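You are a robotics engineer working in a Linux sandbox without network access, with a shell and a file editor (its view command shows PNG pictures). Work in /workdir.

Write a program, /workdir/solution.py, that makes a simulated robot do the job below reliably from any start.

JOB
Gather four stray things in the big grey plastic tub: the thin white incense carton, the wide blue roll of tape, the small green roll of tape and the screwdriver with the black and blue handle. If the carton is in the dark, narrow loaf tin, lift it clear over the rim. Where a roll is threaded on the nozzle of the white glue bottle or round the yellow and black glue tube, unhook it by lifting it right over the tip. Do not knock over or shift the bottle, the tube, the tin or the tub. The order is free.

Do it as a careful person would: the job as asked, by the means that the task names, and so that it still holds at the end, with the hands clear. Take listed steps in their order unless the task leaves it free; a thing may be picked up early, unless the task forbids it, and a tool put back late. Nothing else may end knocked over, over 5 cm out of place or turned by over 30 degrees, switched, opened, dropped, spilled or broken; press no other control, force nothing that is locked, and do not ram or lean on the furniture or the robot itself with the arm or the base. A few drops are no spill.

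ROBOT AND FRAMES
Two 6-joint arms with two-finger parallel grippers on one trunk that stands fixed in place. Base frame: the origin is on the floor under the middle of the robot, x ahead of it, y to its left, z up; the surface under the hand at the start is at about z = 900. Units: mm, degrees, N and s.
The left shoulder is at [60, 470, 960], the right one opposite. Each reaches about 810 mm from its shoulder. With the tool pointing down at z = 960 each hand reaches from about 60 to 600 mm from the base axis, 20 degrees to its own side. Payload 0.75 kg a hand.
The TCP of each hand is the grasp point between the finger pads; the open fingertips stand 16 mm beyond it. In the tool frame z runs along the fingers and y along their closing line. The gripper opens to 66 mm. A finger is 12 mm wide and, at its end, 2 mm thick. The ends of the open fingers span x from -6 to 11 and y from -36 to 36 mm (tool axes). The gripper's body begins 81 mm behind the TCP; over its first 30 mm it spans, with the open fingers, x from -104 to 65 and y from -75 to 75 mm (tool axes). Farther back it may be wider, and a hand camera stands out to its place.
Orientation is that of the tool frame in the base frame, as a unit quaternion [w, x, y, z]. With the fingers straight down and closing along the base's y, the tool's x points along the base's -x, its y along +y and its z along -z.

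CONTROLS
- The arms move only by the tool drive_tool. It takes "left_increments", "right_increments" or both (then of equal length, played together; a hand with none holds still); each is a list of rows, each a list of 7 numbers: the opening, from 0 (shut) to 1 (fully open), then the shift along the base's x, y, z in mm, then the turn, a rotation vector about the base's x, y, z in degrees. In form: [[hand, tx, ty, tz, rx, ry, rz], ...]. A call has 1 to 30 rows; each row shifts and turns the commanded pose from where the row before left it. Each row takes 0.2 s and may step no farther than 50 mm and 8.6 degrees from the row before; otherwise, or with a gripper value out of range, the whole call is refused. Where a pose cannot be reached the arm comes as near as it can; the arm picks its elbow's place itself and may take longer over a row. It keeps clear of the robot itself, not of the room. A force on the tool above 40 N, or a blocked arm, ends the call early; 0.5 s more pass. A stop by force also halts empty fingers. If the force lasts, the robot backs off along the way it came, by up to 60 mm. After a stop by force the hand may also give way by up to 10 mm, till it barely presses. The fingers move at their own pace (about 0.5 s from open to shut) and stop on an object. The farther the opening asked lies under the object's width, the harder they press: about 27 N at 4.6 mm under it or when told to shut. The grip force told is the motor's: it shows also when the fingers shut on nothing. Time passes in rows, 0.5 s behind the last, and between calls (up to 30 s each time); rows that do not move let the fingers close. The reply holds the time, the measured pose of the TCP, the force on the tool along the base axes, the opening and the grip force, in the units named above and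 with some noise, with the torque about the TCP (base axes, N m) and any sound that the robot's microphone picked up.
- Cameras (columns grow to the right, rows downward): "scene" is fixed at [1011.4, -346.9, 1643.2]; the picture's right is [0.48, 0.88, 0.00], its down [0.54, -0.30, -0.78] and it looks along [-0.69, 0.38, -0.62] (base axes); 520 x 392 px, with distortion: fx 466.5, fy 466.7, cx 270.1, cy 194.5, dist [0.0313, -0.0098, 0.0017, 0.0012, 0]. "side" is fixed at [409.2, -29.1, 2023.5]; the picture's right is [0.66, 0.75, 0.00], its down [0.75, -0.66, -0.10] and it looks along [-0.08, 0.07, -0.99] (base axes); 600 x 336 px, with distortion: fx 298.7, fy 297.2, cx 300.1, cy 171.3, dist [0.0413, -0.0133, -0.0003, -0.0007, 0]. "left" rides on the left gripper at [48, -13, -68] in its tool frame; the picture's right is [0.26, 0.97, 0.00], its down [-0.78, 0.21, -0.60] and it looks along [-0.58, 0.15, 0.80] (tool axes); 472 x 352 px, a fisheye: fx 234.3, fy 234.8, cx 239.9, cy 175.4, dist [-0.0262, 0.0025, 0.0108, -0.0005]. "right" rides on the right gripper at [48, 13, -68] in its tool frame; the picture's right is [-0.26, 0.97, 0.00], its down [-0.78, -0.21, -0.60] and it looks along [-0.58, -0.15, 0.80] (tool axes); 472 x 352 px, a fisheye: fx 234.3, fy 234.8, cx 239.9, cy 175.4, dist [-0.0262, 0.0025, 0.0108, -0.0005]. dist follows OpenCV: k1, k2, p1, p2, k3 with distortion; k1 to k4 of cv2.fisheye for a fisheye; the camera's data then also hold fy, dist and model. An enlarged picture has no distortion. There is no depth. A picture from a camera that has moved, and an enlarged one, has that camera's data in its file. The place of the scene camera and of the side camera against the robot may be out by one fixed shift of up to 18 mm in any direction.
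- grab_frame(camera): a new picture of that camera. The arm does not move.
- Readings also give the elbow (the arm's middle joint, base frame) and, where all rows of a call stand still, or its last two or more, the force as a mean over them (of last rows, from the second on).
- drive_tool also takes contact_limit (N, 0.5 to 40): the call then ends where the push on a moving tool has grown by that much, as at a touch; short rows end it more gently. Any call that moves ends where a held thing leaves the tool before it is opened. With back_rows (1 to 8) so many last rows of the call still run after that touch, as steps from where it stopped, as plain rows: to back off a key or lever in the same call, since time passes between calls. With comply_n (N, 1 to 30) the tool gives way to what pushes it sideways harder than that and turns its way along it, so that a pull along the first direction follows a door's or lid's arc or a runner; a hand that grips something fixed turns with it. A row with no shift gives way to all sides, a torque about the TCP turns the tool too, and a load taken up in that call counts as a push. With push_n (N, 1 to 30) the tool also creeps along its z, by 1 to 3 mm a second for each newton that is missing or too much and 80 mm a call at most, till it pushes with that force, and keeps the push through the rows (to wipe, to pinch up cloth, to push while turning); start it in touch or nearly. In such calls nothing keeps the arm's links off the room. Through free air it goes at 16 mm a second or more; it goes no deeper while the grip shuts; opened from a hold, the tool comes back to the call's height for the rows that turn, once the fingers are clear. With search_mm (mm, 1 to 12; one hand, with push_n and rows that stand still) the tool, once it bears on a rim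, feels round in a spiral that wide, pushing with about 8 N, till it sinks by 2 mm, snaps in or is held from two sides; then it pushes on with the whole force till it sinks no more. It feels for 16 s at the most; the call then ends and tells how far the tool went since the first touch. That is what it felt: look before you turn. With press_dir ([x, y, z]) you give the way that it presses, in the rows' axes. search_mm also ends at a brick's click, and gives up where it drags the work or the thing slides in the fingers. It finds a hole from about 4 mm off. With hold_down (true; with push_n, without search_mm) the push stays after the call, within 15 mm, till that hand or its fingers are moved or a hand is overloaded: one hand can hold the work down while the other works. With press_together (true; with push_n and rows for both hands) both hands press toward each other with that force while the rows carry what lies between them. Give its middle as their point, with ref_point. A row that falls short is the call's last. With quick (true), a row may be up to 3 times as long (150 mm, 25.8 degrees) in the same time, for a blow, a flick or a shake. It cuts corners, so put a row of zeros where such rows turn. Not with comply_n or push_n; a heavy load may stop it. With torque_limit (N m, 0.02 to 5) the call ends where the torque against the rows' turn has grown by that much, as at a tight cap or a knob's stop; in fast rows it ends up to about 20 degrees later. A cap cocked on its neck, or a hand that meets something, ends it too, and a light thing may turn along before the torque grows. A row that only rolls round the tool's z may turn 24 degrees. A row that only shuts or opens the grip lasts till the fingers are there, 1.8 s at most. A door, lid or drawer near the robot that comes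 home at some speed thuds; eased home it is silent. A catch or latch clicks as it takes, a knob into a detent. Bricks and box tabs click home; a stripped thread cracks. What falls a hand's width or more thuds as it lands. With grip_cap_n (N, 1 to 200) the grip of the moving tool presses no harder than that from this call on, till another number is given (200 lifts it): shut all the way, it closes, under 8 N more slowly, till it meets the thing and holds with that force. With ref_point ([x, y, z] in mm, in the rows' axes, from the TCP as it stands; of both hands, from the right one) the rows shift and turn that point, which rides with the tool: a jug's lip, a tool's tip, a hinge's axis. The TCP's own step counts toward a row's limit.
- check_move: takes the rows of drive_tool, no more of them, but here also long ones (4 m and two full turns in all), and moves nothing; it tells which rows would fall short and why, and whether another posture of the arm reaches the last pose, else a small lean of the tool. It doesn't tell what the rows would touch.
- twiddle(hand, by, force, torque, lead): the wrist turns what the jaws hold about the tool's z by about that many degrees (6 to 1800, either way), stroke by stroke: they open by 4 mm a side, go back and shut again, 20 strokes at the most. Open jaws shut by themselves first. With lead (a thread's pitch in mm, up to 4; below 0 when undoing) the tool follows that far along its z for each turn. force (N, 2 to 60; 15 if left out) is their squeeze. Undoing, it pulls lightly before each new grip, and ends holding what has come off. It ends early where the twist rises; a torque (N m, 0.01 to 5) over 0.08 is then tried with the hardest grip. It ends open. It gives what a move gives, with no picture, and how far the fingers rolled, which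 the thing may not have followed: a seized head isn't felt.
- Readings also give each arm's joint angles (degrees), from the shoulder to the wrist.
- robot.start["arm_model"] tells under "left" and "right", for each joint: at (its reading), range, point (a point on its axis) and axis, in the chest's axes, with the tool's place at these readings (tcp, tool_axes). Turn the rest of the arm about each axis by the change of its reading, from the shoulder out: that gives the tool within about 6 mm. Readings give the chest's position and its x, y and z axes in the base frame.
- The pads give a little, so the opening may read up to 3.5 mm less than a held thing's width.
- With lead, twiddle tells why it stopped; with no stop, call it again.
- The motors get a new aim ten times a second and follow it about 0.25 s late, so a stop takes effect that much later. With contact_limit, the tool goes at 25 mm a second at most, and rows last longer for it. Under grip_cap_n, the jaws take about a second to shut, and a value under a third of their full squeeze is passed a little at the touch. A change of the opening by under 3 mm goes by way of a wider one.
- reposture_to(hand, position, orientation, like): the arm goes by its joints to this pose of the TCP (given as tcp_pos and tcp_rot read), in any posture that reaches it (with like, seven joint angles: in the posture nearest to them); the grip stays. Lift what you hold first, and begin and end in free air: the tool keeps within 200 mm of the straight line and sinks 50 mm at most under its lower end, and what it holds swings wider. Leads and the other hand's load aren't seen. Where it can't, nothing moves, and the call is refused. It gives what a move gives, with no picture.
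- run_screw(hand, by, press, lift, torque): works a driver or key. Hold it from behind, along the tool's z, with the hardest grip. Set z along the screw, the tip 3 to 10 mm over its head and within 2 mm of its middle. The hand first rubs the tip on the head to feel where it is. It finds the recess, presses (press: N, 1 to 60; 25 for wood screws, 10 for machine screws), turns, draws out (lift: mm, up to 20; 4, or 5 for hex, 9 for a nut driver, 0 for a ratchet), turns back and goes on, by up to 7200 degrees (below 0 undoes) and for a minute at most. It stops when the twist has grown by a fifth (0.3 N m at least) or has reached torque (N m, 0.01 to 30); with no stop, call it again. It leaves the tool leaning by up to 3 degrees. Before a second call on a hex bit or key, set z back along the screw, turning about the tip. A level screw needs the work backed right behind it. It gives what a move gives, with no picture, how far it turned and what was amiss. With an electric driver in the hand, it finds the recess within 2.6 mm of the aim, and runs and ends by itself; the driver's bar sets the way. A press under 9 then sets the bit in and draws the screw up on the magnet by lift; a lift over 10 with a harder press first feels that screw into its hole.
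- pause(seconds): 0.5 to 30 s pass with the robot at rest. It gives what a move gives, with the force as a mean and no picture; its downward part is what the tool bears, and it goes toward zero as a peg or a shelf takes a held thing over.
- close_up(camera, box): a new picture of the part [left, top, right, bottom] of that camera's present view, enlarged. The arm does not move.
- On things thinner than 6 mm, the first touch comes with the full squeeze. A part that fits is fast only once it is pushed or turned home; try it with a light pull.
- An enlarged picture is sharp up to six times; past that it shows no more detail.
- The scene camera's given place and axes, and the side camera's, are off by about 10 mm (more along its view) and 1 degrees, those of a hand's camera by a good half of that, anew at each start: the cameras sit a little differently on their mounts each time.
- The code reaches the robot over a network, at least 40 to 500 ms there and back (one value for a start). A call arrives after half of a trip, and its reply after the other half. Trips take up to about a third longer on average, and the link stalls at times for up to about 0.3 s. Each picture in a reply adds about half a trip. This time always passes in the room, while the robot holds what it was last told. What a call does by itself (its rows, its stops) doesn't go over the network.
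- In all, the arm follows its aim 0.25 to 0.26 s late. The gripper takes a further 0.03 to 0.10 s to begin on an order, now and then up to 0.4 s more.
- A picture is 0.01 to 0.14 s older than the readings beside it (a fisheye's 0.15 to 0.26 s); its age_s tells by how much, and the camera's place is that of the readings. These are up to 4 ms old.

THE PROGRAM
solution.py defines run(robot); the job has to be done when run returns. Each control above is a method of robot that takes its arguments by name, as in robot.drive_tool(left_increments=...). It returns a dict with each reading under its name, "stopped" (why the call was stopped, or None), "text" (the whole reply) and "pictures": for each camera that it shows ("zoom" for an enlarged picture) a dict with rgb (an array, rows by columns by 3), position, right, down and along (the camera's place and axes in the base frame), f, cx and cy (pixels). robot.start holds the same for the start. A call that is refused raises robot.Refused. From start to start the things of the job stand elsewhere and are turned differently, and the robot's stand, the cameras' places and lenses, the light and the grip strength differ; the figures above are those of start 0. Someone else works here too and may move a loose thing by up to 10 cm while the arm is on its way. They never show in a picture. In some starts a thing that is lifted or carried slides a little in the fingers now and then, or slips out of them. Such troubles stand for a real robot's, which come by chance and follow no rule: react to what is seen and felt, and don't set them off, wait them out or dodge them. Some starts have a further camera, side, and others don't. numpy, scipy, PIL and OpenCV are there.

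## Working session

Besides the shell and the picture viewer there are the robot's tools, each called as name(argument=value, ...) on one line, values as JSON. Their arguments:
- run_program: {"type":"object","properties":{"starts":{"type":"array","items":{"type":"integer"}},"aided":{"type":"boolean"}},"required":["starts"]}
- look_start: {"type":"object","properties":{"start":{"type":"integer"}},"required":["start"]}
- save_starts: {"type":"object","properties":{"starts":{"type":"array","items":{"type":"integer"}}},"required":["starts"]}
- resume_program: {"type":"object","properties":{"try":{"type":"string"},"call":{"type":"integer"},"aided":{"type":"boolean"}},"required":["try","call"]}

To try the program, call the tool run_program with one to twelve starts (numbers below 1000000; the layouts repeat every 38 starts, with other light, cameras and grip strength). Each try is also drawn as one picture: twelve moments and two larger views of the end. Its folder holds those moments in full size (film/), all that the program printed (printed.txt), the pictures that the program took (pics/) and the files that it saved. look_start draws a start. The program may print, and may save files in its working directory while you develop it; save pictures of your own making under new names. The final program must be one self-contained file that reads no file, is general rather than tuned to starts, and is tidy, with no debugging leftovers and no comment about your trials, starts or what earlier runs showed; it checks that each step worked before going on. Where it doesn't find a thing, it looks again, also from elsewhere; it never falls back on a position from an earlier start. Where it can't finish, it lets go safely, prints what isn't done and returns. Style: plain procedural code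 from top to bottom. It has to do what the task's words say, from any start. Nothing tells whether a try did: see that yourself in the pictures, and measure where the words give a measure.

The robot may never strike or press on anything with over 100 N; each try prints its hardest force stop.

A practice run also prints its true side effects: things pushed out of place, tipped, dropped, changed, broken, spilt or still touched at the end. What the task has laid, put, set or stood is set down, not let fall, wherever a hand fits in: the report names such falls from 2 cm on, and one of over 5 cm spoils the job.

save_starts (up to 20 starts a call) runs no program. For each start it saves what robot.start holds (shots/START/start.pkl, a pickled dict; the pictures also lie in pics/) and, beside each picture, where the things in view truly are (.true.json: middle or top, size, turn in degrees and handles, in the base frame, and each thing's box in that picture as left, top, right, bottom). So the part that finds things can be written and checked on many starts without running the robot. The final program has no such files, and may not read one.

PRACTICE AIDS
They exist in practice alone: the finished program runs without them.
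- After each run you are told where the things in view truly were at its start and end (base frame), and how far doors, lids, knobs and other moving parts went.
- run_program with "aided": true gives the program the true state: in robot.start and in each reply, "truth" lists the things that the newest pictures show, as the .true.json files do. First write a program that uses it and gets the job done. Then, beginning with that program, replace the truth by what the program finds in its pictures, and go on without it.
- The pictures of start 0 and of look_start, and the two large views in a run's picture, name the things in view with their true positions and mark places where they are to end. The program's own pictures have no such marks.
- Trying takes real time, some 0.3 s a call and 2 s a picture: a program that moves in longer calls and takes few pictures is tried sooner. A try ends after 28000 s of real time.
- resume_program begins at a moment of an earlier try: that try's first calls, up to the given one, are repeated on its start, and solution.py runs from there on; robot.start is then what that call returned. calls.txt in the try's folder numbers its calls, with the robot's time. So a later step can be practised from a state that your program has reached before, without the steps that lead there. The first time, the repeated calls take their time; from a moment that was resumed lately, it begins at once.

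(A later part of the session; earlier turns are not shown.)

```bash
cd /workdir && cat src/p6_plan.py
```

```text
# ---------------------------------------------------------------- room for the hand and its load

# Cuts through a finger: z, least and greatest x, inner and outer y beyond half the opening.
FINGER = np.array([(16, 3, 8, 0, 2), (8, -2, 10, 0.7, 4.7), (0, -6, 11, 1.4, 7.5), (-17, -14, 15, 3, 14.5),
                   (-37, -23, 21, 4.7, 23.5), (-48, -27, 30, 5.7, 26), (-72, -20, 21, 6.5, 26)])
HAND_BOXES = [((-19, 30), (-76, 76), (-97, -72)), ((-33, 15), (-20, 20), (-130, -97)),
              ((-70, -33), (-15, 15), (-135, -112)), ((-112, -62), (-24, 24), (-138, -92)),
              ((30, 67), (-28, 28), (-94, -68))]
TOP = {'tub': 990.0, 'tin': 970.0, 'bottle': 1075.0, 'tube': 1050.0}
BOTTLE_STEPS = [(33, 1008), (27, 1015), (21, 1019), (14.5, 1048), (7, 1062), (4, 1075)]  # radius, top


def box_skin(box, spacing=13):
    lines = [np.linspace(low, high, int((high - low) / spacing) + 2) for low, high in box]
    points = np.stack(np.meshgrid(*lines), -1).reshape(-1, 3)
    return points[(points[:, :, None] == np.array(box)).any((1, 2))]


HAND_SKIN = np.vstack([box_skin(box) for box in HAND_BOXES])


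@cache
def finger_skin(opening):
    """Points on the fingers, in the tool frame, by finger, line along it and cut."""
    z = np.array([16, 12, 8, 4, 0, -5, -11, -17, -24, -31, -37, -43, -48, -60, -72])
    low, high, inner, outer = [np.interp(-z, -FINGER[:, 0], c) for c in FINGER.T[1:]]
    return np.array([[np.stack([x, side * (opening / 2 + y), z], 1)
                      for x in (low, (low + high) / 2, high) for y in (inner, outer)] for side in (-1, 1)])


@cache
def skin_of(kind):
    """Points on a thing, in its own frame."""
    if kind == 'carton':
        return box_skin(np.stack([-CARTON_SIZE, CARTON_SIZE], 1) / 2, 15)
    if kind == 'screwdriver':
        profile = [*HANDLE, *((along, 4) for along in range(75, SCREWDRIVER_TIP + 1, 12))]
        return np.vstack([circle(radius, along, 4) for along, radius in profile])[:, [2, 0, 1]]
    outer, _, hole, height = ROLL_SIZE[kind]
    return np.vstack([circle(radius, z, 24) for radius in (outer, hole) for z in (-height / 2, height / 2)])


def skin(thing):
    return thing.centre + skin_of(thing.kind) @ thing.axes.T


def extruded(across, along):
    return np.hypot(np.maximum(across, 0), np.maximum(along, 0)) + np.minimum(np.maximum(across, along), 0)


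def distance_from(thing, points):
    """Signed distance of points from a thing."""
    u, v, w = np.moveaxis((points - thing.centre) @ thing.axes, -1, 0)
    kind, z = thing.kind, points[..., 2]
    if kind in WALLS:
        size = [np.interp(z, (FLOOR, TOP[kind]), ends) for ends in zip(*WALLS[kind])]
        return extruded(np.abs(rounded_box(u, v, size, 14)) - 3, z - TOP[kind])
    if kind == 'bottle':
        return np.min([extruded(np.hypot(u, v) - radius, z - top) for radius, top in BOTTLE_STEPS], 0)
    if kind == 'tube':
        size = [np.interp(z, (935, TOP[kind]), (31, end)) for end in (4, 48)]
        return extruded(rounded_box(u, v, size, size[0] / 2), z - TOP[kind])
    if kind == 'carton':
        return extruded(rounded_box(u, v, CARTON_SIZE, 0), np.abs(w) - HALF_HEIGHT[kind])
    if kind == 'screwdriver':
        return extruded(np.hypot(v, w) - np.interp(u, *HANDLE.T), np.maximum(HANDLE[0, 0] - u, u - SCREWDRIVER_TIP))
    outer, _, hole, height = ROLL_SIZE[kind]
    return extruded(np.abs(np.hypot(u, v) - (outer + hole) / 2) - (outer - hole) / 2, np.abs(w) - height / 2)


def depth_in(tub, points):
    """How far points lie within the outline of the tub's floor."""
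    u, v, _ = np.moveaxis((points - tub.centre) @ tub.axes, -1, 0)
    return -rounded_box(u, v, WALLS['tub'][0], 14) - 2


def distance(rig, points, skip=None):
    """Distance of points from everything that stands on the bench but the thing to skip."""
    low, high = points.reshape(-1, 3).min(0), points.reshape(-1, 3).max(0)
    nearest = np.full(points.shape[:-1], 100.0)
    for thing in rig.things.values():
        apart = np.linalg.norm((thing.centre - np.clip(thing.centre, low, high))[:2])
        if thing.kind != skip and apart < (270 if thing.kind in WALLS else 170):
            nearest = np.minimum(nearest, distance_from(thing, points))
    return nearest


def carried(load, tcp, axes):
    """A thing known in the tool frame, in the base frame."""
    return Record(kind=load.kind, centre=tcp + axes @ load.centre, axes=axes @ load.axes)


def as_load(thing, tcp, axes):
    return Record(kind=thing.kind, centre=(thing.centre - tcp) @ axes, axes=axes.T @ thing.axes)


def hand_room(rig, hand, tcp, axes, opening, skip=None):
    """Least distance of an arm from the things around it; negative if it cannot take this pose."""
    q = joints_for(hand, tcp, axes)
    if not in_range(q):
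        return -50.0
    elbow, wrist, _, _ = arm_points(hand, q)
    links = np.vstack([np.linspace(elbow, wrist, 12), wrist + np.outer((25, 50), axes[:, 2])])
    body = np.vstack([tcp + HAND_SKIN @ axes.T, links])
    fingers = tcp + finger_skin(opening).reshape(-1, 3) @ axes.T
    girth = np.repeat((3, 40, 0), (len(HAND_SKIN), len(links), len(fingers)))
    over_floor = (body[:, 2] - girth[:len(body)]).min() - FLOOR
    return min((distance(rig, np.vstack([body, fingers]), skip) - girth).min(), over_floor)


def load_room(rig, load, tcp, axes):
    return distance(rig, skin(carried(load, tcp, axes)), load.kind).min()


# ---------------------------------------------------------------- planning grasps, places and ways

PAD = np.array([3.5, 0.0, 4.0])  # the middle of the fingers' hold, in the tool frame
TIP_GAP = 2.5  # how far the fingertips stay over what a thing lies on
OVER = 22.0  # how far a load passes over a rim or a tip
SAFE = 14.0  # more room than this is not sought


def crowding(room):
    """The cost of having this little room; other costs are weighed against it."""
    return np.maximum(SAFE - room, 0) ** 2 / 8 + 100 * (room < 1)


def stretch(hand, tcp, axes):
    """How far a pose lies beyond the easy reach; there, the joints' friction reads as a large force."""
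    return np.maximum(np.linalg.norm(tcp - axes[:, 2] * WRIST - shoulder(hand), axis=-1) - EASY_REACH, 0)


def strain(hand, tcp, axes):
    """The cost of reaching this far."""
    beyond = stretch(hand, tcp, axes)
    return beyond ** 2 / 40 + 100 * (beyond > 23)


def peg_of(rig, thing):
    """The bottle or tube on which a roll is threaded, if any."""
    for peg in (rig.things.get('bottle'), rig.things.get('tube')):
        if peg and thing.kind in ROLL_SIZE:
            if np.linalg.norm((peg.centre - thing.centre)[:2]) < ROLL_SIZE[thing.kind][2]:
                return peg
    return None


def holds(rig, thing):
    """Ways to hold a thing.

    Each gives the point, the heading of the fingers' plane and its lean, the width there,
    the opening to come with, and the way from the point to the thing's middle once it is held.
    """
    if thing.kind not in ROLL_SIZE or on_side(thing.axes):
        width = 2 * (HALF_HEIGHT if on_side(thing.axes) else HALF_WIDTH)[thing.kind]
        spots = {'carton': [(0, 0, 0), (-30, 0, 0), (30, 0, 0)], 'screwdriver': [(0, 0, 0)],
                 'green roll': [(0, 20, 0)], 'blue roll': [(0, 45, 0)]}[thing.kind] @ thing.axes.T
        for spot, flip, lean, play in product(spots, (0, 180), (0, -7, 7, -14, 14), (20, 12, 6)):
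            yield thing.centre + spot, heading(thing.axes[:, 0]) + flip, lean, width, width + play, -spot
        return
    (outer, _, hole, _), peg = ROLL_SIZE[thing.kind], peg_of(rig, thing)
    if 2 * outer < FULL_OPENING and peg:
        yield from ((thing.centre, yaw, 0, 2 * outer, FULL_OPENING, np.zeros(3)) for yaw in range(0, 360, 10))
        return
    # A roll that is pinched by its wall is drawn after the fingers, best off its peg's side, and
    # farther where they lean and tip it.  Beside a peg there may be room for the fingertips only.
    off_peg = (thing.centre - peg.centre) * [1, 1, 0] if peg else np.zeros(3)
    shifts = [(0, 0)] + [(-13, 7), (-4, 7), (6, 7)] * bool(peg)
    for turn, side, lean, (skew, rise) in product(range(0, 360, 15), (-1, 1), (0, 7, 14, 21), shifts):
        across = unit(thing.axes[:, :2] @ (turn_z(turn)[:, 1] @ thing.axes[:, :2]))
        along, spoke = unit(np.cross(across, UP)), across * side * (outer + hole) / 2 + rise * UP
        draw = int(max(0, side * across @ off_peg + lean - 26) / 2)
        point = thing.centre - 0.15 * off_peg - side * draw * across + spoke + skew * along
        if not skew or np.linalg.norm(0.85 * off_peg + skew * along) < hole - 19:
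            yield (point, heading(along), -side * lean, outer - hole,
                   outer - hole + 16 + lean // 4 + 2 * draw, -spoke - skew * along / 2)


def over_base(tcp, axes, width, base):
    """The TCP, raised if need be so that the fingertips stay off the surface at height base."""
    rise = UP - axes[:, 1] * axes[2, 1]  # between the fingers
    return tcp + rise / rise[2] * max(0, base + TIP_GAP - (tcp + finger_skin(width) @ axes.T)[..., 2].min())


def lift_way(rig, grasp, tcp, axes):
    """TCP positions that take a load up clear of what surrounds it, and the least room on the way."""
    def room_at(point):
        return min(hand_room(rig, grasp.hand, point, axes, grasp.width, thing.kind),
                   1.3 * load_room(rig, grasp.load, point, axes), 1.3 * SAFE)

    thing = carried(grasp.load, tcp, axes)
    peg = peg_of(rig, thing)
    rise = TOP[peg.kind if peg else 'tub'] + OVER - skin(thing)[:, 2].min()
    swerves = np.vstack([np.zeros(3), circle(1.5, 0, 4), circle(4, 0, 8)]) + UP * 8
    way, least = [tcp], np.inf
    while way[-1][2] < tcp[2] + rise:
        rooms = [room_at(way[-1] + swerves[0])]
        rooms += [room_at(way[-1] + swerve) for swerve in swerves[1:] if rooms[0] < 1.3 * SAFE]
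        best = np.argmax(rooms - 0.1 * np.linalg.norm(swerves[:len(rooms), :2], axis=1))
        way.append(way[-1] + swerves[best])
        least = min(least, rooms[best] + max(0, 70 - (way[-1] - tcp)[2]) / 3)
    return np.array(way[1:]), least


def grasps_of(rig, thing):
    """The cheapest grasp of each style that is in reach and has room to close and lift.

    After each of the first failures with that thing, a millimetre less of room will do.
    """
    base, slack, styles = skin(thing)[:, 2].min(), min(rig.failures[thing.kind], 3), {}
    hands = [hand for hand in SIDE if np.linalg.norm(thing.centre - shoulder(hand)) < 780]
    for (point, yaw, lean, width, opening, inward), tilt in product(holds(rig, thing), range(-30, 46, 5)):
        axes = turn_by(turn_z(yaw)[:, 0] * lean) @ tool_axes(yaw, tilt)
        tcp = over_base(point - axes @ PAD, axes, width, base)
        snug = opening - width < 5  # such a thing is entered from the side, where it is round
        near = -turn_z(yaw)[:, 0] * 45 if snug else UP * 45
        hover = near + UP * 25 - axes[:, 2] * 50
        play = distance_from(thing, tcp + finger_skin(opening) @ axes.T).min()
        for hand in hands:
            room = np.inf if play > 1.5 else 0
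            for offset in (0, near, hover):
                if room > 1:
                    room = min(room, hand_room(rig, hand, tcp + offset, axes, opening, thing.kind) + slack)
            if room <= 1:
                continue
            aside = np.round((thing.centre - point) @ turn_z(yaw)[:, :2] / 30)
            style = (hand, tilt, lean, *aside, thing.kind == 'screwdriver' and thing.axes[:, 0] @ axes[:, 0] > 0)
            cost = (abs(tilt - 10) / 15 + abs(lean) / 3 + 3 * abs(aside[0]) + (point - thing.centre)[2] / 2
                    + abs(joints_for(hand, tcp, axes)[5]) / (15 if snug else 120)
                    + crowding(room) + crowding(4 * play) - play / 2.5 + 2 * rig.tried[thing.kind, style])
            if style not in styles or cost < styles[style].cost:
                tipping = turn_by(turn_z(yaw)[:, 0] * (lean - np.clip(lean, -7, 7)))  # it turns with the fingers
                held = Record(kind=thing.kind, centre=point + tipping @ inward, axes=tipping @ thing.axes)
                styles[style] = Record(hand=hand, tcp=tcp, axes=axes, width=width, opening=opening, near=near,
                                       hover=hover, thing=thing, load=as_load(held, tcp, axes),
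                                       tilt=tilt, style=style, room=room, cost=cost)
    grasps = sorted(styles.values(), key=lambda grasp: grasp.cost)[:30]
    for grasp in grasps:
        way, room = lift_way(rig, grasp, grasp.tcp, grasp.axes)
        grasp.cost += crowding(room + slack) + strain(grasp.hand, way, grasp.axes).max()
    return grasps


def over_rim(hand, load, tcp, axes):
    """The pose above a place at which the load clears the rim, tipped outward if the reach needs it."""
    outward, best = np.cross(unit((tcp - shoulder(hand)) * [1, 1, 0]), UP), None
    for tip in range(0, 31, 3):
        tipped = turn_by(outward * tip) @ axes
        above = tcp + UP * (TOP['tub'] + OVER - skin(carried(load, tcp, tipped))[:, 2].min())
        if in_range(joints_for(hand, above, tipped)):
            best = above, tipped
            if stretch(hand, *best) < 5:
                break
    return best or (above, tipped)


def place_room(rig, grasp, tcp, axes):
    """The least room of the hand on its way down to a place and up again."""
    room = hand_room(rig, grasp.hand, tcp, axes, grasp.opening, grasp.load.kind)
    if room > 1:
        way = straight(grasp.hand, (tcp, axes), over_rim(grasp.hand, grasp.load, tcp, axes), 45)
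        room = min(room, *(hand_room(rig, grasp.hand, *tool_pose(grasp.hand, q), grasp.opening, grasp.load.kind)
                           if in_range(q) else 0 for q in way))
    return room


def places_for(rig, kind, grasps):
    """A spread of good ways to set a thing flat on the tub's floor.

    The hand may tilt more or less than at the grasp: the thing then pivots between the pads as it lands.
    """
    tub, manners = rig.things['tub'], {}
    rest, half = resting(kind, grasps[0].thing.axes if grasps else FLAT)
    for grasp, pitch in product(grasps, range(-20, 21, 5)):
        manner, cost = (grasp.style[0], grasp.tilt + pitch, *grasp.style[2:]), grasp.cost + abs(pitch) / 2.5
        if cost < manners.get(manner, (np.inf,))[0]:
            manners[manner] = (cost, grasp, pitch)
    steps = np.array(list(product(range(-99, 100, 9), range(-117, 118, 9), [0])))
    centres = (tub.centre + steps @ tub.axes.T) * [1, 1, 0] + UP * (FLOOR + half)
    poses, costs = [], []
    for yaw in range(0, 360, 12):
        flat = tub.axes @ turn_z(yaw) @ rest
        points = centres[:, None] + skin_of(kind) @ flat.T
        free = np.minimum(distance(rig, points, kind), depth_in(tub, points)).min(1)
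        for cost, grasp, pitch in manners.values():
            level = flat @ grasp.load.axes.T
            axes = level @ turn_y(-pitch)
            tcp = over_base(centres[0] + level @ (PAD - grasp.load.centre) - axes @ PAD, axes, grasp.width, FLOOR)
            body = tcp - centres[0] + np.vstack([HAND_SKIN, finger_skin(grasp.opening)[:, 3, -3]]) @ axes.T
            body = (body[body[:, 2] + centres[0, 2] < max(TOP['tub'] + 10, body[:, 2].min() + centres[0, 2] + 1)]) @ tub.axes
            walls = np.array(WALLS['tub'][1]) / 2 - 6 - np.maximum(steps + body.max(0), -steps - body.min(0))[:, :2]
            poses.append((cost, grasp, flat, free, tcp - centres[0], axes, 0 if kind in ROLL_SIZE else yaw // 24))
            costs.append(np.float32(cost + crowding(np.minimum(free, walls.min(1)))
                                    + strain(grasp.hand, centres + tcp - centres[0], axes)))
    places, tries, costs = {}, Counter(), np.reshape(costs, (-1, len(steps)))
    affordable = np.flatnonzero(costs < 90)
    for index in affordable[np.argsort(costs.flat[affordable])]:
        number, cell = divmod(index, len(steps))
        cost, grasp, flat, free, offset, axes, turn = poses[number]
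        key = (*steps[cell] // 18, turn)
        if len(places) == 300 or tries.total() == 3000:
            break
        if key not in places and tries[key] < 25 and in_range(joints_for(grasp.hand, centres[cell] + offset, axes)):
            tries[key] += 1
            room = min(free[cell], place_room(rig, grasp, centres[cell] + offset, axes))
            cost += strain(grasp.hand, centres[cell] + offset, axes)
            if cost + crowding(room) < costs[number, cell] + 3:
                places[key] = Record(grasp=grasp, load=grasp.load, tcp=centres[cell] + offset, axes=axes,
                                     spot=Record(kind=kind, centre=centres[cell], axes=flat),
                                     room=room, cost=cost + crowding(room))
    return list(places.values())


def first_place(pools):
    """The place from the first pool with which the places of all pools go together best."""
    chains, costs = np.zeros((1, 0), int), np.zeros(1, np.float32)
    for number, pool in enumerate(pools):
        points = np.array([np.vstack([skin(p.spot), p.tcp + np.vstack([
            finger_skin(p.grasp.opening)[:, 1::4, :8:2].reshape(-1, 3), box_skin(HAND_BOXES[-1], 30)]) @ p.axes.T])
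            for p in pool])
        total = costs[:, None] + np.float32([place.cost for place in pool])
        for earlier, chosen in zip(pools[:number], chains.T):
            total += 0.6 * np.float32(crowding(np.array([distance_from(p.spot, points).min(1) for p in earlier])))[chosen]
        kept = np.argsort(total, axis=None)[:10000]
        chains, costs = np.column_stack([chains[kept // len(pool)], kept % len(pool)]), total.flat[kept]
    return pools[0][chains[0, 0]]
```

```bash
cd /workdir && cat src/p7_job.py; cat dev/proxy.py dev/replay.py
```

```text
# ---------------------------------------------------------------- keeping track of the bench

ORDER = ('blue roll', 'screwdriver', 'carton', 'green roll')
TRIES = 5  # for each thing


def find_things(rig, views, held=None):
    """Find everything but a held thing in these views; what is not there goes into rig.lost."""
    rig.lost = set()
    for kind, (layer, height, least) in LANDMARKS.items():
        found = search(views, kind, layer, height, BENCH_AREA)
        if found.score > max(least, 0.75 * rig.things[kind].score if kind in rig.things else 0):
            rig.things[kind] = found
        elif kind not in rig.things:
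            rig.lost.add(kind)
    for view in views:
        view.boxes = boxes_of(rig)
    fits = {kind: locate(rig, views, kind) for kind in ORDER if kind != held}
    rig.lost |= {kind for kind, fit in fits.items() if not fit}
    fits = [fit for fit in fits.values() if fit]
    for fit in fits:
        flat = laid_flat(rig, fit)
        if flat is not fit:
            flat = fit_thing(facing(views, flat.centre), flat, (5, 5, 0.1), (0.1, 0.1, 3), 6)
        rig.things[fit.kind] = laid_flat(rig, flat) if flat.score > fit.score - 0.15 else fit
    roll, bottle = rig.things.get('green roll'), rig.things.get('bottle')
    if roll and bottle and np.linalg.norm(roll.centre - bottle.centre) < 35:
        bottle.centre[:2] = roll.centre[:2]
    note('found', {k: '%.2f' % t.score for k, t in rig.things.items()}, rig.lost, [f.centre for f in fits])
    return fits


def level_arms(rig, fits):
    """Take up the arms' sag: things that lie flat must come out at the height of their surface."""
    rises = [fit.centre[2] - laid_flat(rig, fit).centre[2] for fit in fits
             if fit.kind != 'carton' and laid_flat(rig, fit) is not fit]
    for errors in rig.errors.values():
        errors[12] += np.median(rises) if rises else 0
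    for view in rig.views:
        place_view(view, rig.errors[view.hand])


def first_look(rig):
    """Calibrate and find everything, looking again as long as something is missing."""
    for _ in range(3):
        if learn_cameras(rig, look_over(rig)):
            level_arms(rig, find_things(rig, rig.views))
            find_things(rig, rig.views)
            if not rig.lost:
                break
    rig.views.clear()
    return all(kind in rig.things for kind in LANDMARKS)


def in_tub(rig, kind):
    if kind in rig.lost:
        return False
    thing, tub = rig.things[kind], rig.things['tub']
    u, v, _ = ((skin(thing) - tub.centre) @ tub.axes).T
    return rounded_box(u, v, WALLS['tub'][1], 14).max() < 8 and thing.centre[2] < TOP['tub'] - 20


def fits_well(rig, fit):
    """Whether a fit to one picture counts; after failures with that thing, less is asked."""
    return fit.score > SURE_SCORE[fit.kind] * max(0.6 - 0.1 * rig.failures[fit.kind], 0.35)


def seen_within(rig, hand, kind, slack):
    """Look at a thing from where the hand is and note its place; False unless it is about where expected."""
    before = rig.things[kind]
    fit = fit_thing([take_view(rig, hand)], before, (8, 8, 2), (0.1, 0.1, 5), 10)
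    note('look', kind, fit.centre - before.centre, 'score %.2f' % fit.score)
    if not fits_well(rig, fit) or np.linalg.norm(fit.centre - before.centre) > slack + 3 * rig.failures[kind]:
        return False
    rig.things[kind] = fit
    return True


def load_seen(rig, grasp):
    """Whether the hand's camera clearly shows its load; if that sits otherwise than thought, note it."""
    view, before = take_view(rig, grasp.hand), grasp.load
    turn = (8 if before.kind in ROLL_SIZE else 3, 12, 2)
    fit = fit_thing([view], carried(before, view.tcp, view.tool), (5, 1.5, 5), turn, 10, view.tool)
    load = as_load(fit, view.tcp, view.tool)
    note('in hand', fit.kind, load.centre - before.centre, turn_between(before.axes, load.axes), 'score %.2f' % fit.score, view.opening)
    if not fits_well(rig, fit):
        return False
    if np.linalg.norm(load.centre - before.centre) > 6 or np.linalg.norm(turn_between(before.axes, load.axes)) > 10:
        grasp.load = load
    return True


# ---------------------------------------------------------------- the hand's moves

def set_grip(rig, hand, opening):
    rig.opening[hand] = opening
    rig.reply = rig.robot.drive_tool(**{hand + '_increments': [[opening / FULL_OPENING, 0, 0, 0, 0, 0, 0]] * 2})
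    return rig.reply[hand + '_gripper_width']


def holding(rig, grasp):
    return rig.reply[grasp.hand + '_gripper_width'] > grasp.width / 3 and 'left the tool' not in str(rig.reply['stopped'])


def follow(rig, hand, path, step):
    """Drive through free air.  At full stretch, friction alone can trip the force stop: then go on."""
    for _ in range(4):
        if drive(rig, {hand: path}, step):
            return True
        pose = pose_now(rig, hand)
        if 'force' not in rig.reply['stopped'] or not stretch(hand, *pose):
            break
        path = path[np.abs(path - joints_for(hand, *pose)).max(1).argmin():]
    return False


def travel(rig, hand, tcp, axes, load=None):
    """Go to a pose by the joints, with the arm raised on the way as far as is needed to keep clear."""
    def room(q):
        pose = tool_pose(hand, q)
        return min(hand_room(rig, hand, *pose, FULL_OPENING, load and load.kind),
                   load_room(rig, load, *pose) if load else 60)

    start, goal = joints_for(hand, *pose_now(rig, hand)), joints_for(hand, tcp, axes)
    share = np.linspace(0, 1, 25)
    needed = np.minimum(30, np.minimum(room(start) + 60 * share, room(goal) + 60 * share[::-1])) - 3
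    arch = np.outer(np.minimum(1, 8 * share * (1 - share)), (0, -1, 0, 0, 0, 0))
    options = []
    for rise in range(0, 25, 2):
        path = np.linspace(start, goal, 25) + rise * arch
        options.append((max(needed - [room(q) for q in path]), rise, path))
        if options[-1][0] <= 0:
            break
    lack, rise, path = min(options)
    note('travel', hand, rise, round(lack))
    return follow(rig, hand, path[3::3], CARRY if load else FAST)


def move(rig, hand, tcp, axes, step=STEADY):
    return follow(rig, hand, straight(hand, pose_now(rig, hand), (tcp, axes), step * 0.95), step)


def reach(rig, hand, tcp, axes, tries=1):
    """Move to a pose slowly, correcting what is left.  False if something holds the tool back."""
    for attempt in range(tries):
        if not move(rig, hand, tcp, axes, SLOW):
            return False
        miss = np.linalg.norm(pose_now(rig, hand)[0] - tcp)
        if miss < 0.8 or miss > (8 if attempt else 15):
            break
    return miss < 6


def lower(rig, hand, tcp, axes):
    """Go down to a pose by stages, and no farther once the tool is held up.  Returns the height left."""
    way = straight(hand, pose_now(rig, hand), (tcp, axes), 7)
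    for end in range(len(way) % 3 or 3, len(way) + 1, 3):
        if not follow(rig, hand, way[max(end - 3, 0):end], STEADY if end < len(way) - 3 else SLOW):
            break
        note('  lowered', pose_now(rig, hand)[0] - tool_pose(hand, way[end - 1])[0])
        if pose_now(rig, hand)[0][2] > tool_pose(hand, way[end - 1])[0][2] + 9:
            break
    return pose_now(rig, hand)[0][2] - tcp[2]


def back_out(rig, hand):
    """Retrace the poses that lead out into free air."""
    while rig.way_out:
        move(rig, hand, *rig.way_out.pop())


def park(rig, hand, load=None):
    back_out(rig, hand)
    travel(rig, hand, *tool_pose(hand, posture(hand, *PARKED)), load)


# ---------------------------------------------------------------- the job

def grasp_pose(grasp, thing):
    """The tool's pose for a grasp, now that the thing is known to lie like this."""
    turn = np.eye(3) if thing.kind in ROLL_SIZE else thing.axes @ grasp.thing.axes.T
    return thing.centre + turn @ (grasp.tcp - grasp.thing.centre), turn @ grasp.axes


def pick(rig, grasp):
    """Take hold of a thing and lift it clear.  Returns what went wrong, if anything did."""
    hand, kind = grasp.hand, grasp.load.kind
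    rig.opening[hand] = grasp.opening
    tcp, axes = grasp.tcp, grasp.axes
    for go, offset in ((travel, grasp.hover), (move, grasp.near)):
        if not go(rig, hand, tcp + offset, axes):
            return 'the arm was stopped on its way'
        rig.way_out.append((tcp + offset, axes))
        if not seen_within(rig, hand, kind, 7):
            return 'it is not where it was'
        tcp, axes = grasp_pose(grasp, rig.things[kind])
    if not reach(rig, hand, tcp + 0.5 * grasp.near, axes, 4) or not reach(rig, hand, tcp, axes):
        return 'the fingers did not get round it'
    note('at grasp', pose_now(rig, hand)[0] - tcp)
    if abs(set_grip(rig, hand, 0) - grasp.width) > 6 or not load_seen(rig, grasp):
        return 'it is not in the fingers as meant'
    way, _ = lift_way(rig, grasp, tcp, axes)
    rig.way_out = [(way[-1], axes)]
    if not follow(rig, hand, np.array([joints_for(hand, point, axes) for point in way]), SLOW) and holding(rig, grasp):
        rig.way_out = [(tcp + grasp.hover, axes), (tcp + grasp.near, axes)]
        lower(rig, hand, tcp, axes)
        return 'the lift was stopped'
    return None if holding(rig, grasp) else 'it slipped out of the fingers'


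def choose_place(rig, kind, grasps, later):
    """Where to set a thing so that the later ones fit in too; on top of others if the floor is full."""
    bare = Record(things={name: rig.things[name] for name in LANDMARKS})
    pool = places_for(rig, kind, grasps) or places_for(bare, kind, grasps)
    return first_place([pool] + [other for other in later if other]) if pool else None


def put(rig, place, later):
    """Set the held thing down in the tub and look that it lies there.  Returns what went wrong, if anything."""
    grasp, kind = place.grasp, place.spot.kind
    hand, blocked = grasp.hand, False
    load_seen(rig, grasp)
    for chances in range(5, -1, -1):
        if blocked or grasp.load is not place.load:
            place = choose_place(rig, kind, [grasp], later) or place
            note('replan', kind, place.spot.centre, place.room)
        above, rig.way_out, load = over_rim(hand, grasp.load, place.tcp, place.axes), [], grasp.load
        arrived = travel(rig, hand, *above, load)
        if not holding(rig, grasp):
            return 'it slipped out of the fingers'
        load_seen(rig, grasp)
        if chances and (grasp.load is not load or not arrived):
            continue
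        rig.way_out = [above if arrived else pose_now(rig, hand)]
        if not arrived:
            tcp, axes = rig.way_out[0]
            lower(rig, hand, tcp - UP * (skin(carried(grasp.load, tcp, axes))[:, 2].min() - BENCH), axes)
            return 'the arm was stopped on its way'
        height = lower(rig, hand, place.tcp - UP * 2, place.axes)
        note('at place', pose_now(rig, hand)[0] - place.tcp)
        if not holding(rig, grasp):
            return 'it slipped out of the fingers'
        if height < (45 if blocked else 19) or not chances:
            break
        park(rig, hand, grasp.load)
        find_things(rig, look_over(rig, [other for other in SIDE if other != hand]), kind)
        blocked = True
    set_grip(rig, hand, grasp.opening)
    rig.things[kind] = place.spot
    way = straight(hand, pose_now(rig, hand), above)
    follow(rig, hand, way[:len(way) // 2 + 1], STEADY)
    return None if seen_within(rig, hand, kind, 15) else 'it is not seen where it was set down'


def gather(rig, kinds):
    """Bring the first of these things into the tub.  Returns what went wrong, if anything did."""
    later = [places_for(rig, kind, grasps_of(rig, rig.things[kind])) for kind in kinds[1:]]
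    place = choose_place(rig, kinds[0], grasps_of(rig, rig.things[kinds[0]]), later)
    if not place:
        return 'there is no room to take it'
    grasp = place.grasp
    note('plan', kinds[0], grasp.style, place.spot.centre, place.room)
    rig.tried[kinds[0], grasp.style] += 1
    reposture(rig, grasp.hand, posture(grasp.hand, *PARKED))
    trouble = pick(rig, grasp) or put(rig, place, later)
    if rig.opening[grasp.hand] == 0:
        set_grip(rig, grasp.hand, grasp.opening)
    back_out(rig, grasp.hand)
    rig.opening[grasp.hand] = FULL_OPENING
    park(rig, grasp.hand)
    return trouble


def run(robot):
    rig = new_rig(robot)
    if not first_look(rig):
        print('Not done: the tub, the tin, the bottle and the tube were not all found; nothing was moved.')
        return
    while True:
        stray = [kind for kind in ORDER if not in_tub(rig, kind)]
        kinds = [kind for kind in stray if rig.failures[kind] < TRIES]
        if not kinds:
            break
        kinds.sort(key=lambda kind: (kind in rig.lost, rig.failures[kind] // 3))
        if kinds[0] in rig.lost:
            trouble = 'it is nowhere to be seen'
        else:
            trouble = gather(rig, [kind for kind in kinds if kind not in rig.lost])
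        print(f'{kinds[0]}: {trouble or "set down in the tub"}')
        note('RESULT', kinds[0], trouble)
        rig.failures[kinds[0]] += bool(trouble)
        if trouble or len(kinds) == 1:
            find_things(rig, look_over(rig))
    print('Not done: not in the tub: ' + ', '.join(stray) if stray else 'All four things are in the tub.')

import pickle, time, traceback, resource
np.set_printoptions(precision=1, suppress=True, linewidth=300, legacy='1.25')
def note(*a):
    with open('notes.txt', 'a') as f: f.write('%3d %5.1f ' % (PROXY.n, PROXY.t) + ' '.join('%.1f' % x if isinstance(x, float) else str(x) for x in a) + '\n')
class Proxy:
    def __init__(s, robot):
        s.r = robot; s.start = robot.start; s.Refused = robot.Refused; s.n = 0; s.t = 0; s.f = open('log.pkl', 'wb'); open('notes.txt', 'w'); s.keep('start', {}, robot.start)
    def keep(s, *entry):
        pickle.dump(entry, s.f); s.f.flush(); s.n += 1
    def __getattr__(s, name):
        def call(**kw):
            try: r = getattr(s.r, name)(**kw)
            except s.Refused as e:
                s.keep(name, kw, str(e)); note('REFUSED', e); raise
            s.keep(name, kw, r); s.t = r.get('time', s.t)
            if r.get('stopped'): note('STOPPED', r['stopped'][:75])
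            if 'out of reach' in r.get('text', ''): note('OUT OF REACH')
            return r
        return call
_run = run
def run(robot):
    global PROXY
    PROXY = p = Proxy(robot); t = time.time()
    try: _run(p)
    except Exception: print(traceback.format_exc())
    finally:
        note('real %.0f s, cpu %.0f s, %d MB' % (time.time() - t, time.process_time(), resource.getrusage(0).ru_maxrss / 1000))
# replay.py run start: feeds the logged replies to a saved program and keeps its one-picture fits and its later surveys
import sys,pickle,os,copy
run_,s=sys.argv[1:3]
exec(open(f'/workdir/dev/sol_{run_}.py').read())
f=open(f'/workdir/runs/{run_}_start{s}/log.pkl','rb'); L=[]
try:
    while True: L.append(pickle.load(f))
except (EOFError,pickle.UnpicklingError): pass
L=L[0] if isinstance(L[0],list) else L
class Rep:
    class Refused(Exception): pass
    start=L[0][2]; i=0
    def __getattr__(s,name):
        def call(**kw):
            s.i+=1; assert L[s.i][0]==name,(s.i,name); return L[s.i][2]
        return call
R=Rep(); F=[]; S=[]; _fit=fit_thing; _find=find_things
def bare(v):
    v=Record(**v.__dict__); v.layers={}; v.__dict__.pop('marks',0); v.__dict__.pop('rays',0); return v
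def fit_thing(views,guess,*a):
    t=_fit(views,guess,*a)
    if len(views)==1 and sys._getframe(1).f_code.co_name in('seen_within','load_seen'):
        F.append(Record(call=R.i,view=bare(views[0]),guess=guess,fit=t,args=a,truth=L[R.i][2].get('truth'),held=sys._getframe(1).f_code.co_name=='load_seen',things=dict(RIG.things)))
    return t
def find_things(rig,views,held=None):
    before=copy.deepcopy(rig.things); r=_find(rig,views,held)
    if rig.surveys>1 and len(S)<3:
        T={t['name']:t for e in L[R.i-45:R.i+1] if not isinstance(e[2],str) for t in e[2].get('truth') or []}
        S.append(Record(call=R.i,views=[bare(v) for v in views],before=before,after=copy.deepcopy(rig.things),lost=set(rig.lost),truth=T,held=held))
    return r
_new=new_rig
def new_rig(robot):
    global RIG
    RIG=_new(robot); return RIG
os.chdir('/tmp')
note=lambda *a:None
try: _run(R)
except (AssertionError,IndexError) as e: print('replay ended',repr(e))
RIG.robot=None; RIG.views=[]
pickle.dump((F,RIG),open(f'/workdir/runs/{run_}_start{s}/fits.pkl','wb'))
pickle.dump(S,open(f'/workdir/runs/{run_}_start{s}/surveys.pkl','wb'))
print(s,len(F),len(S))
```

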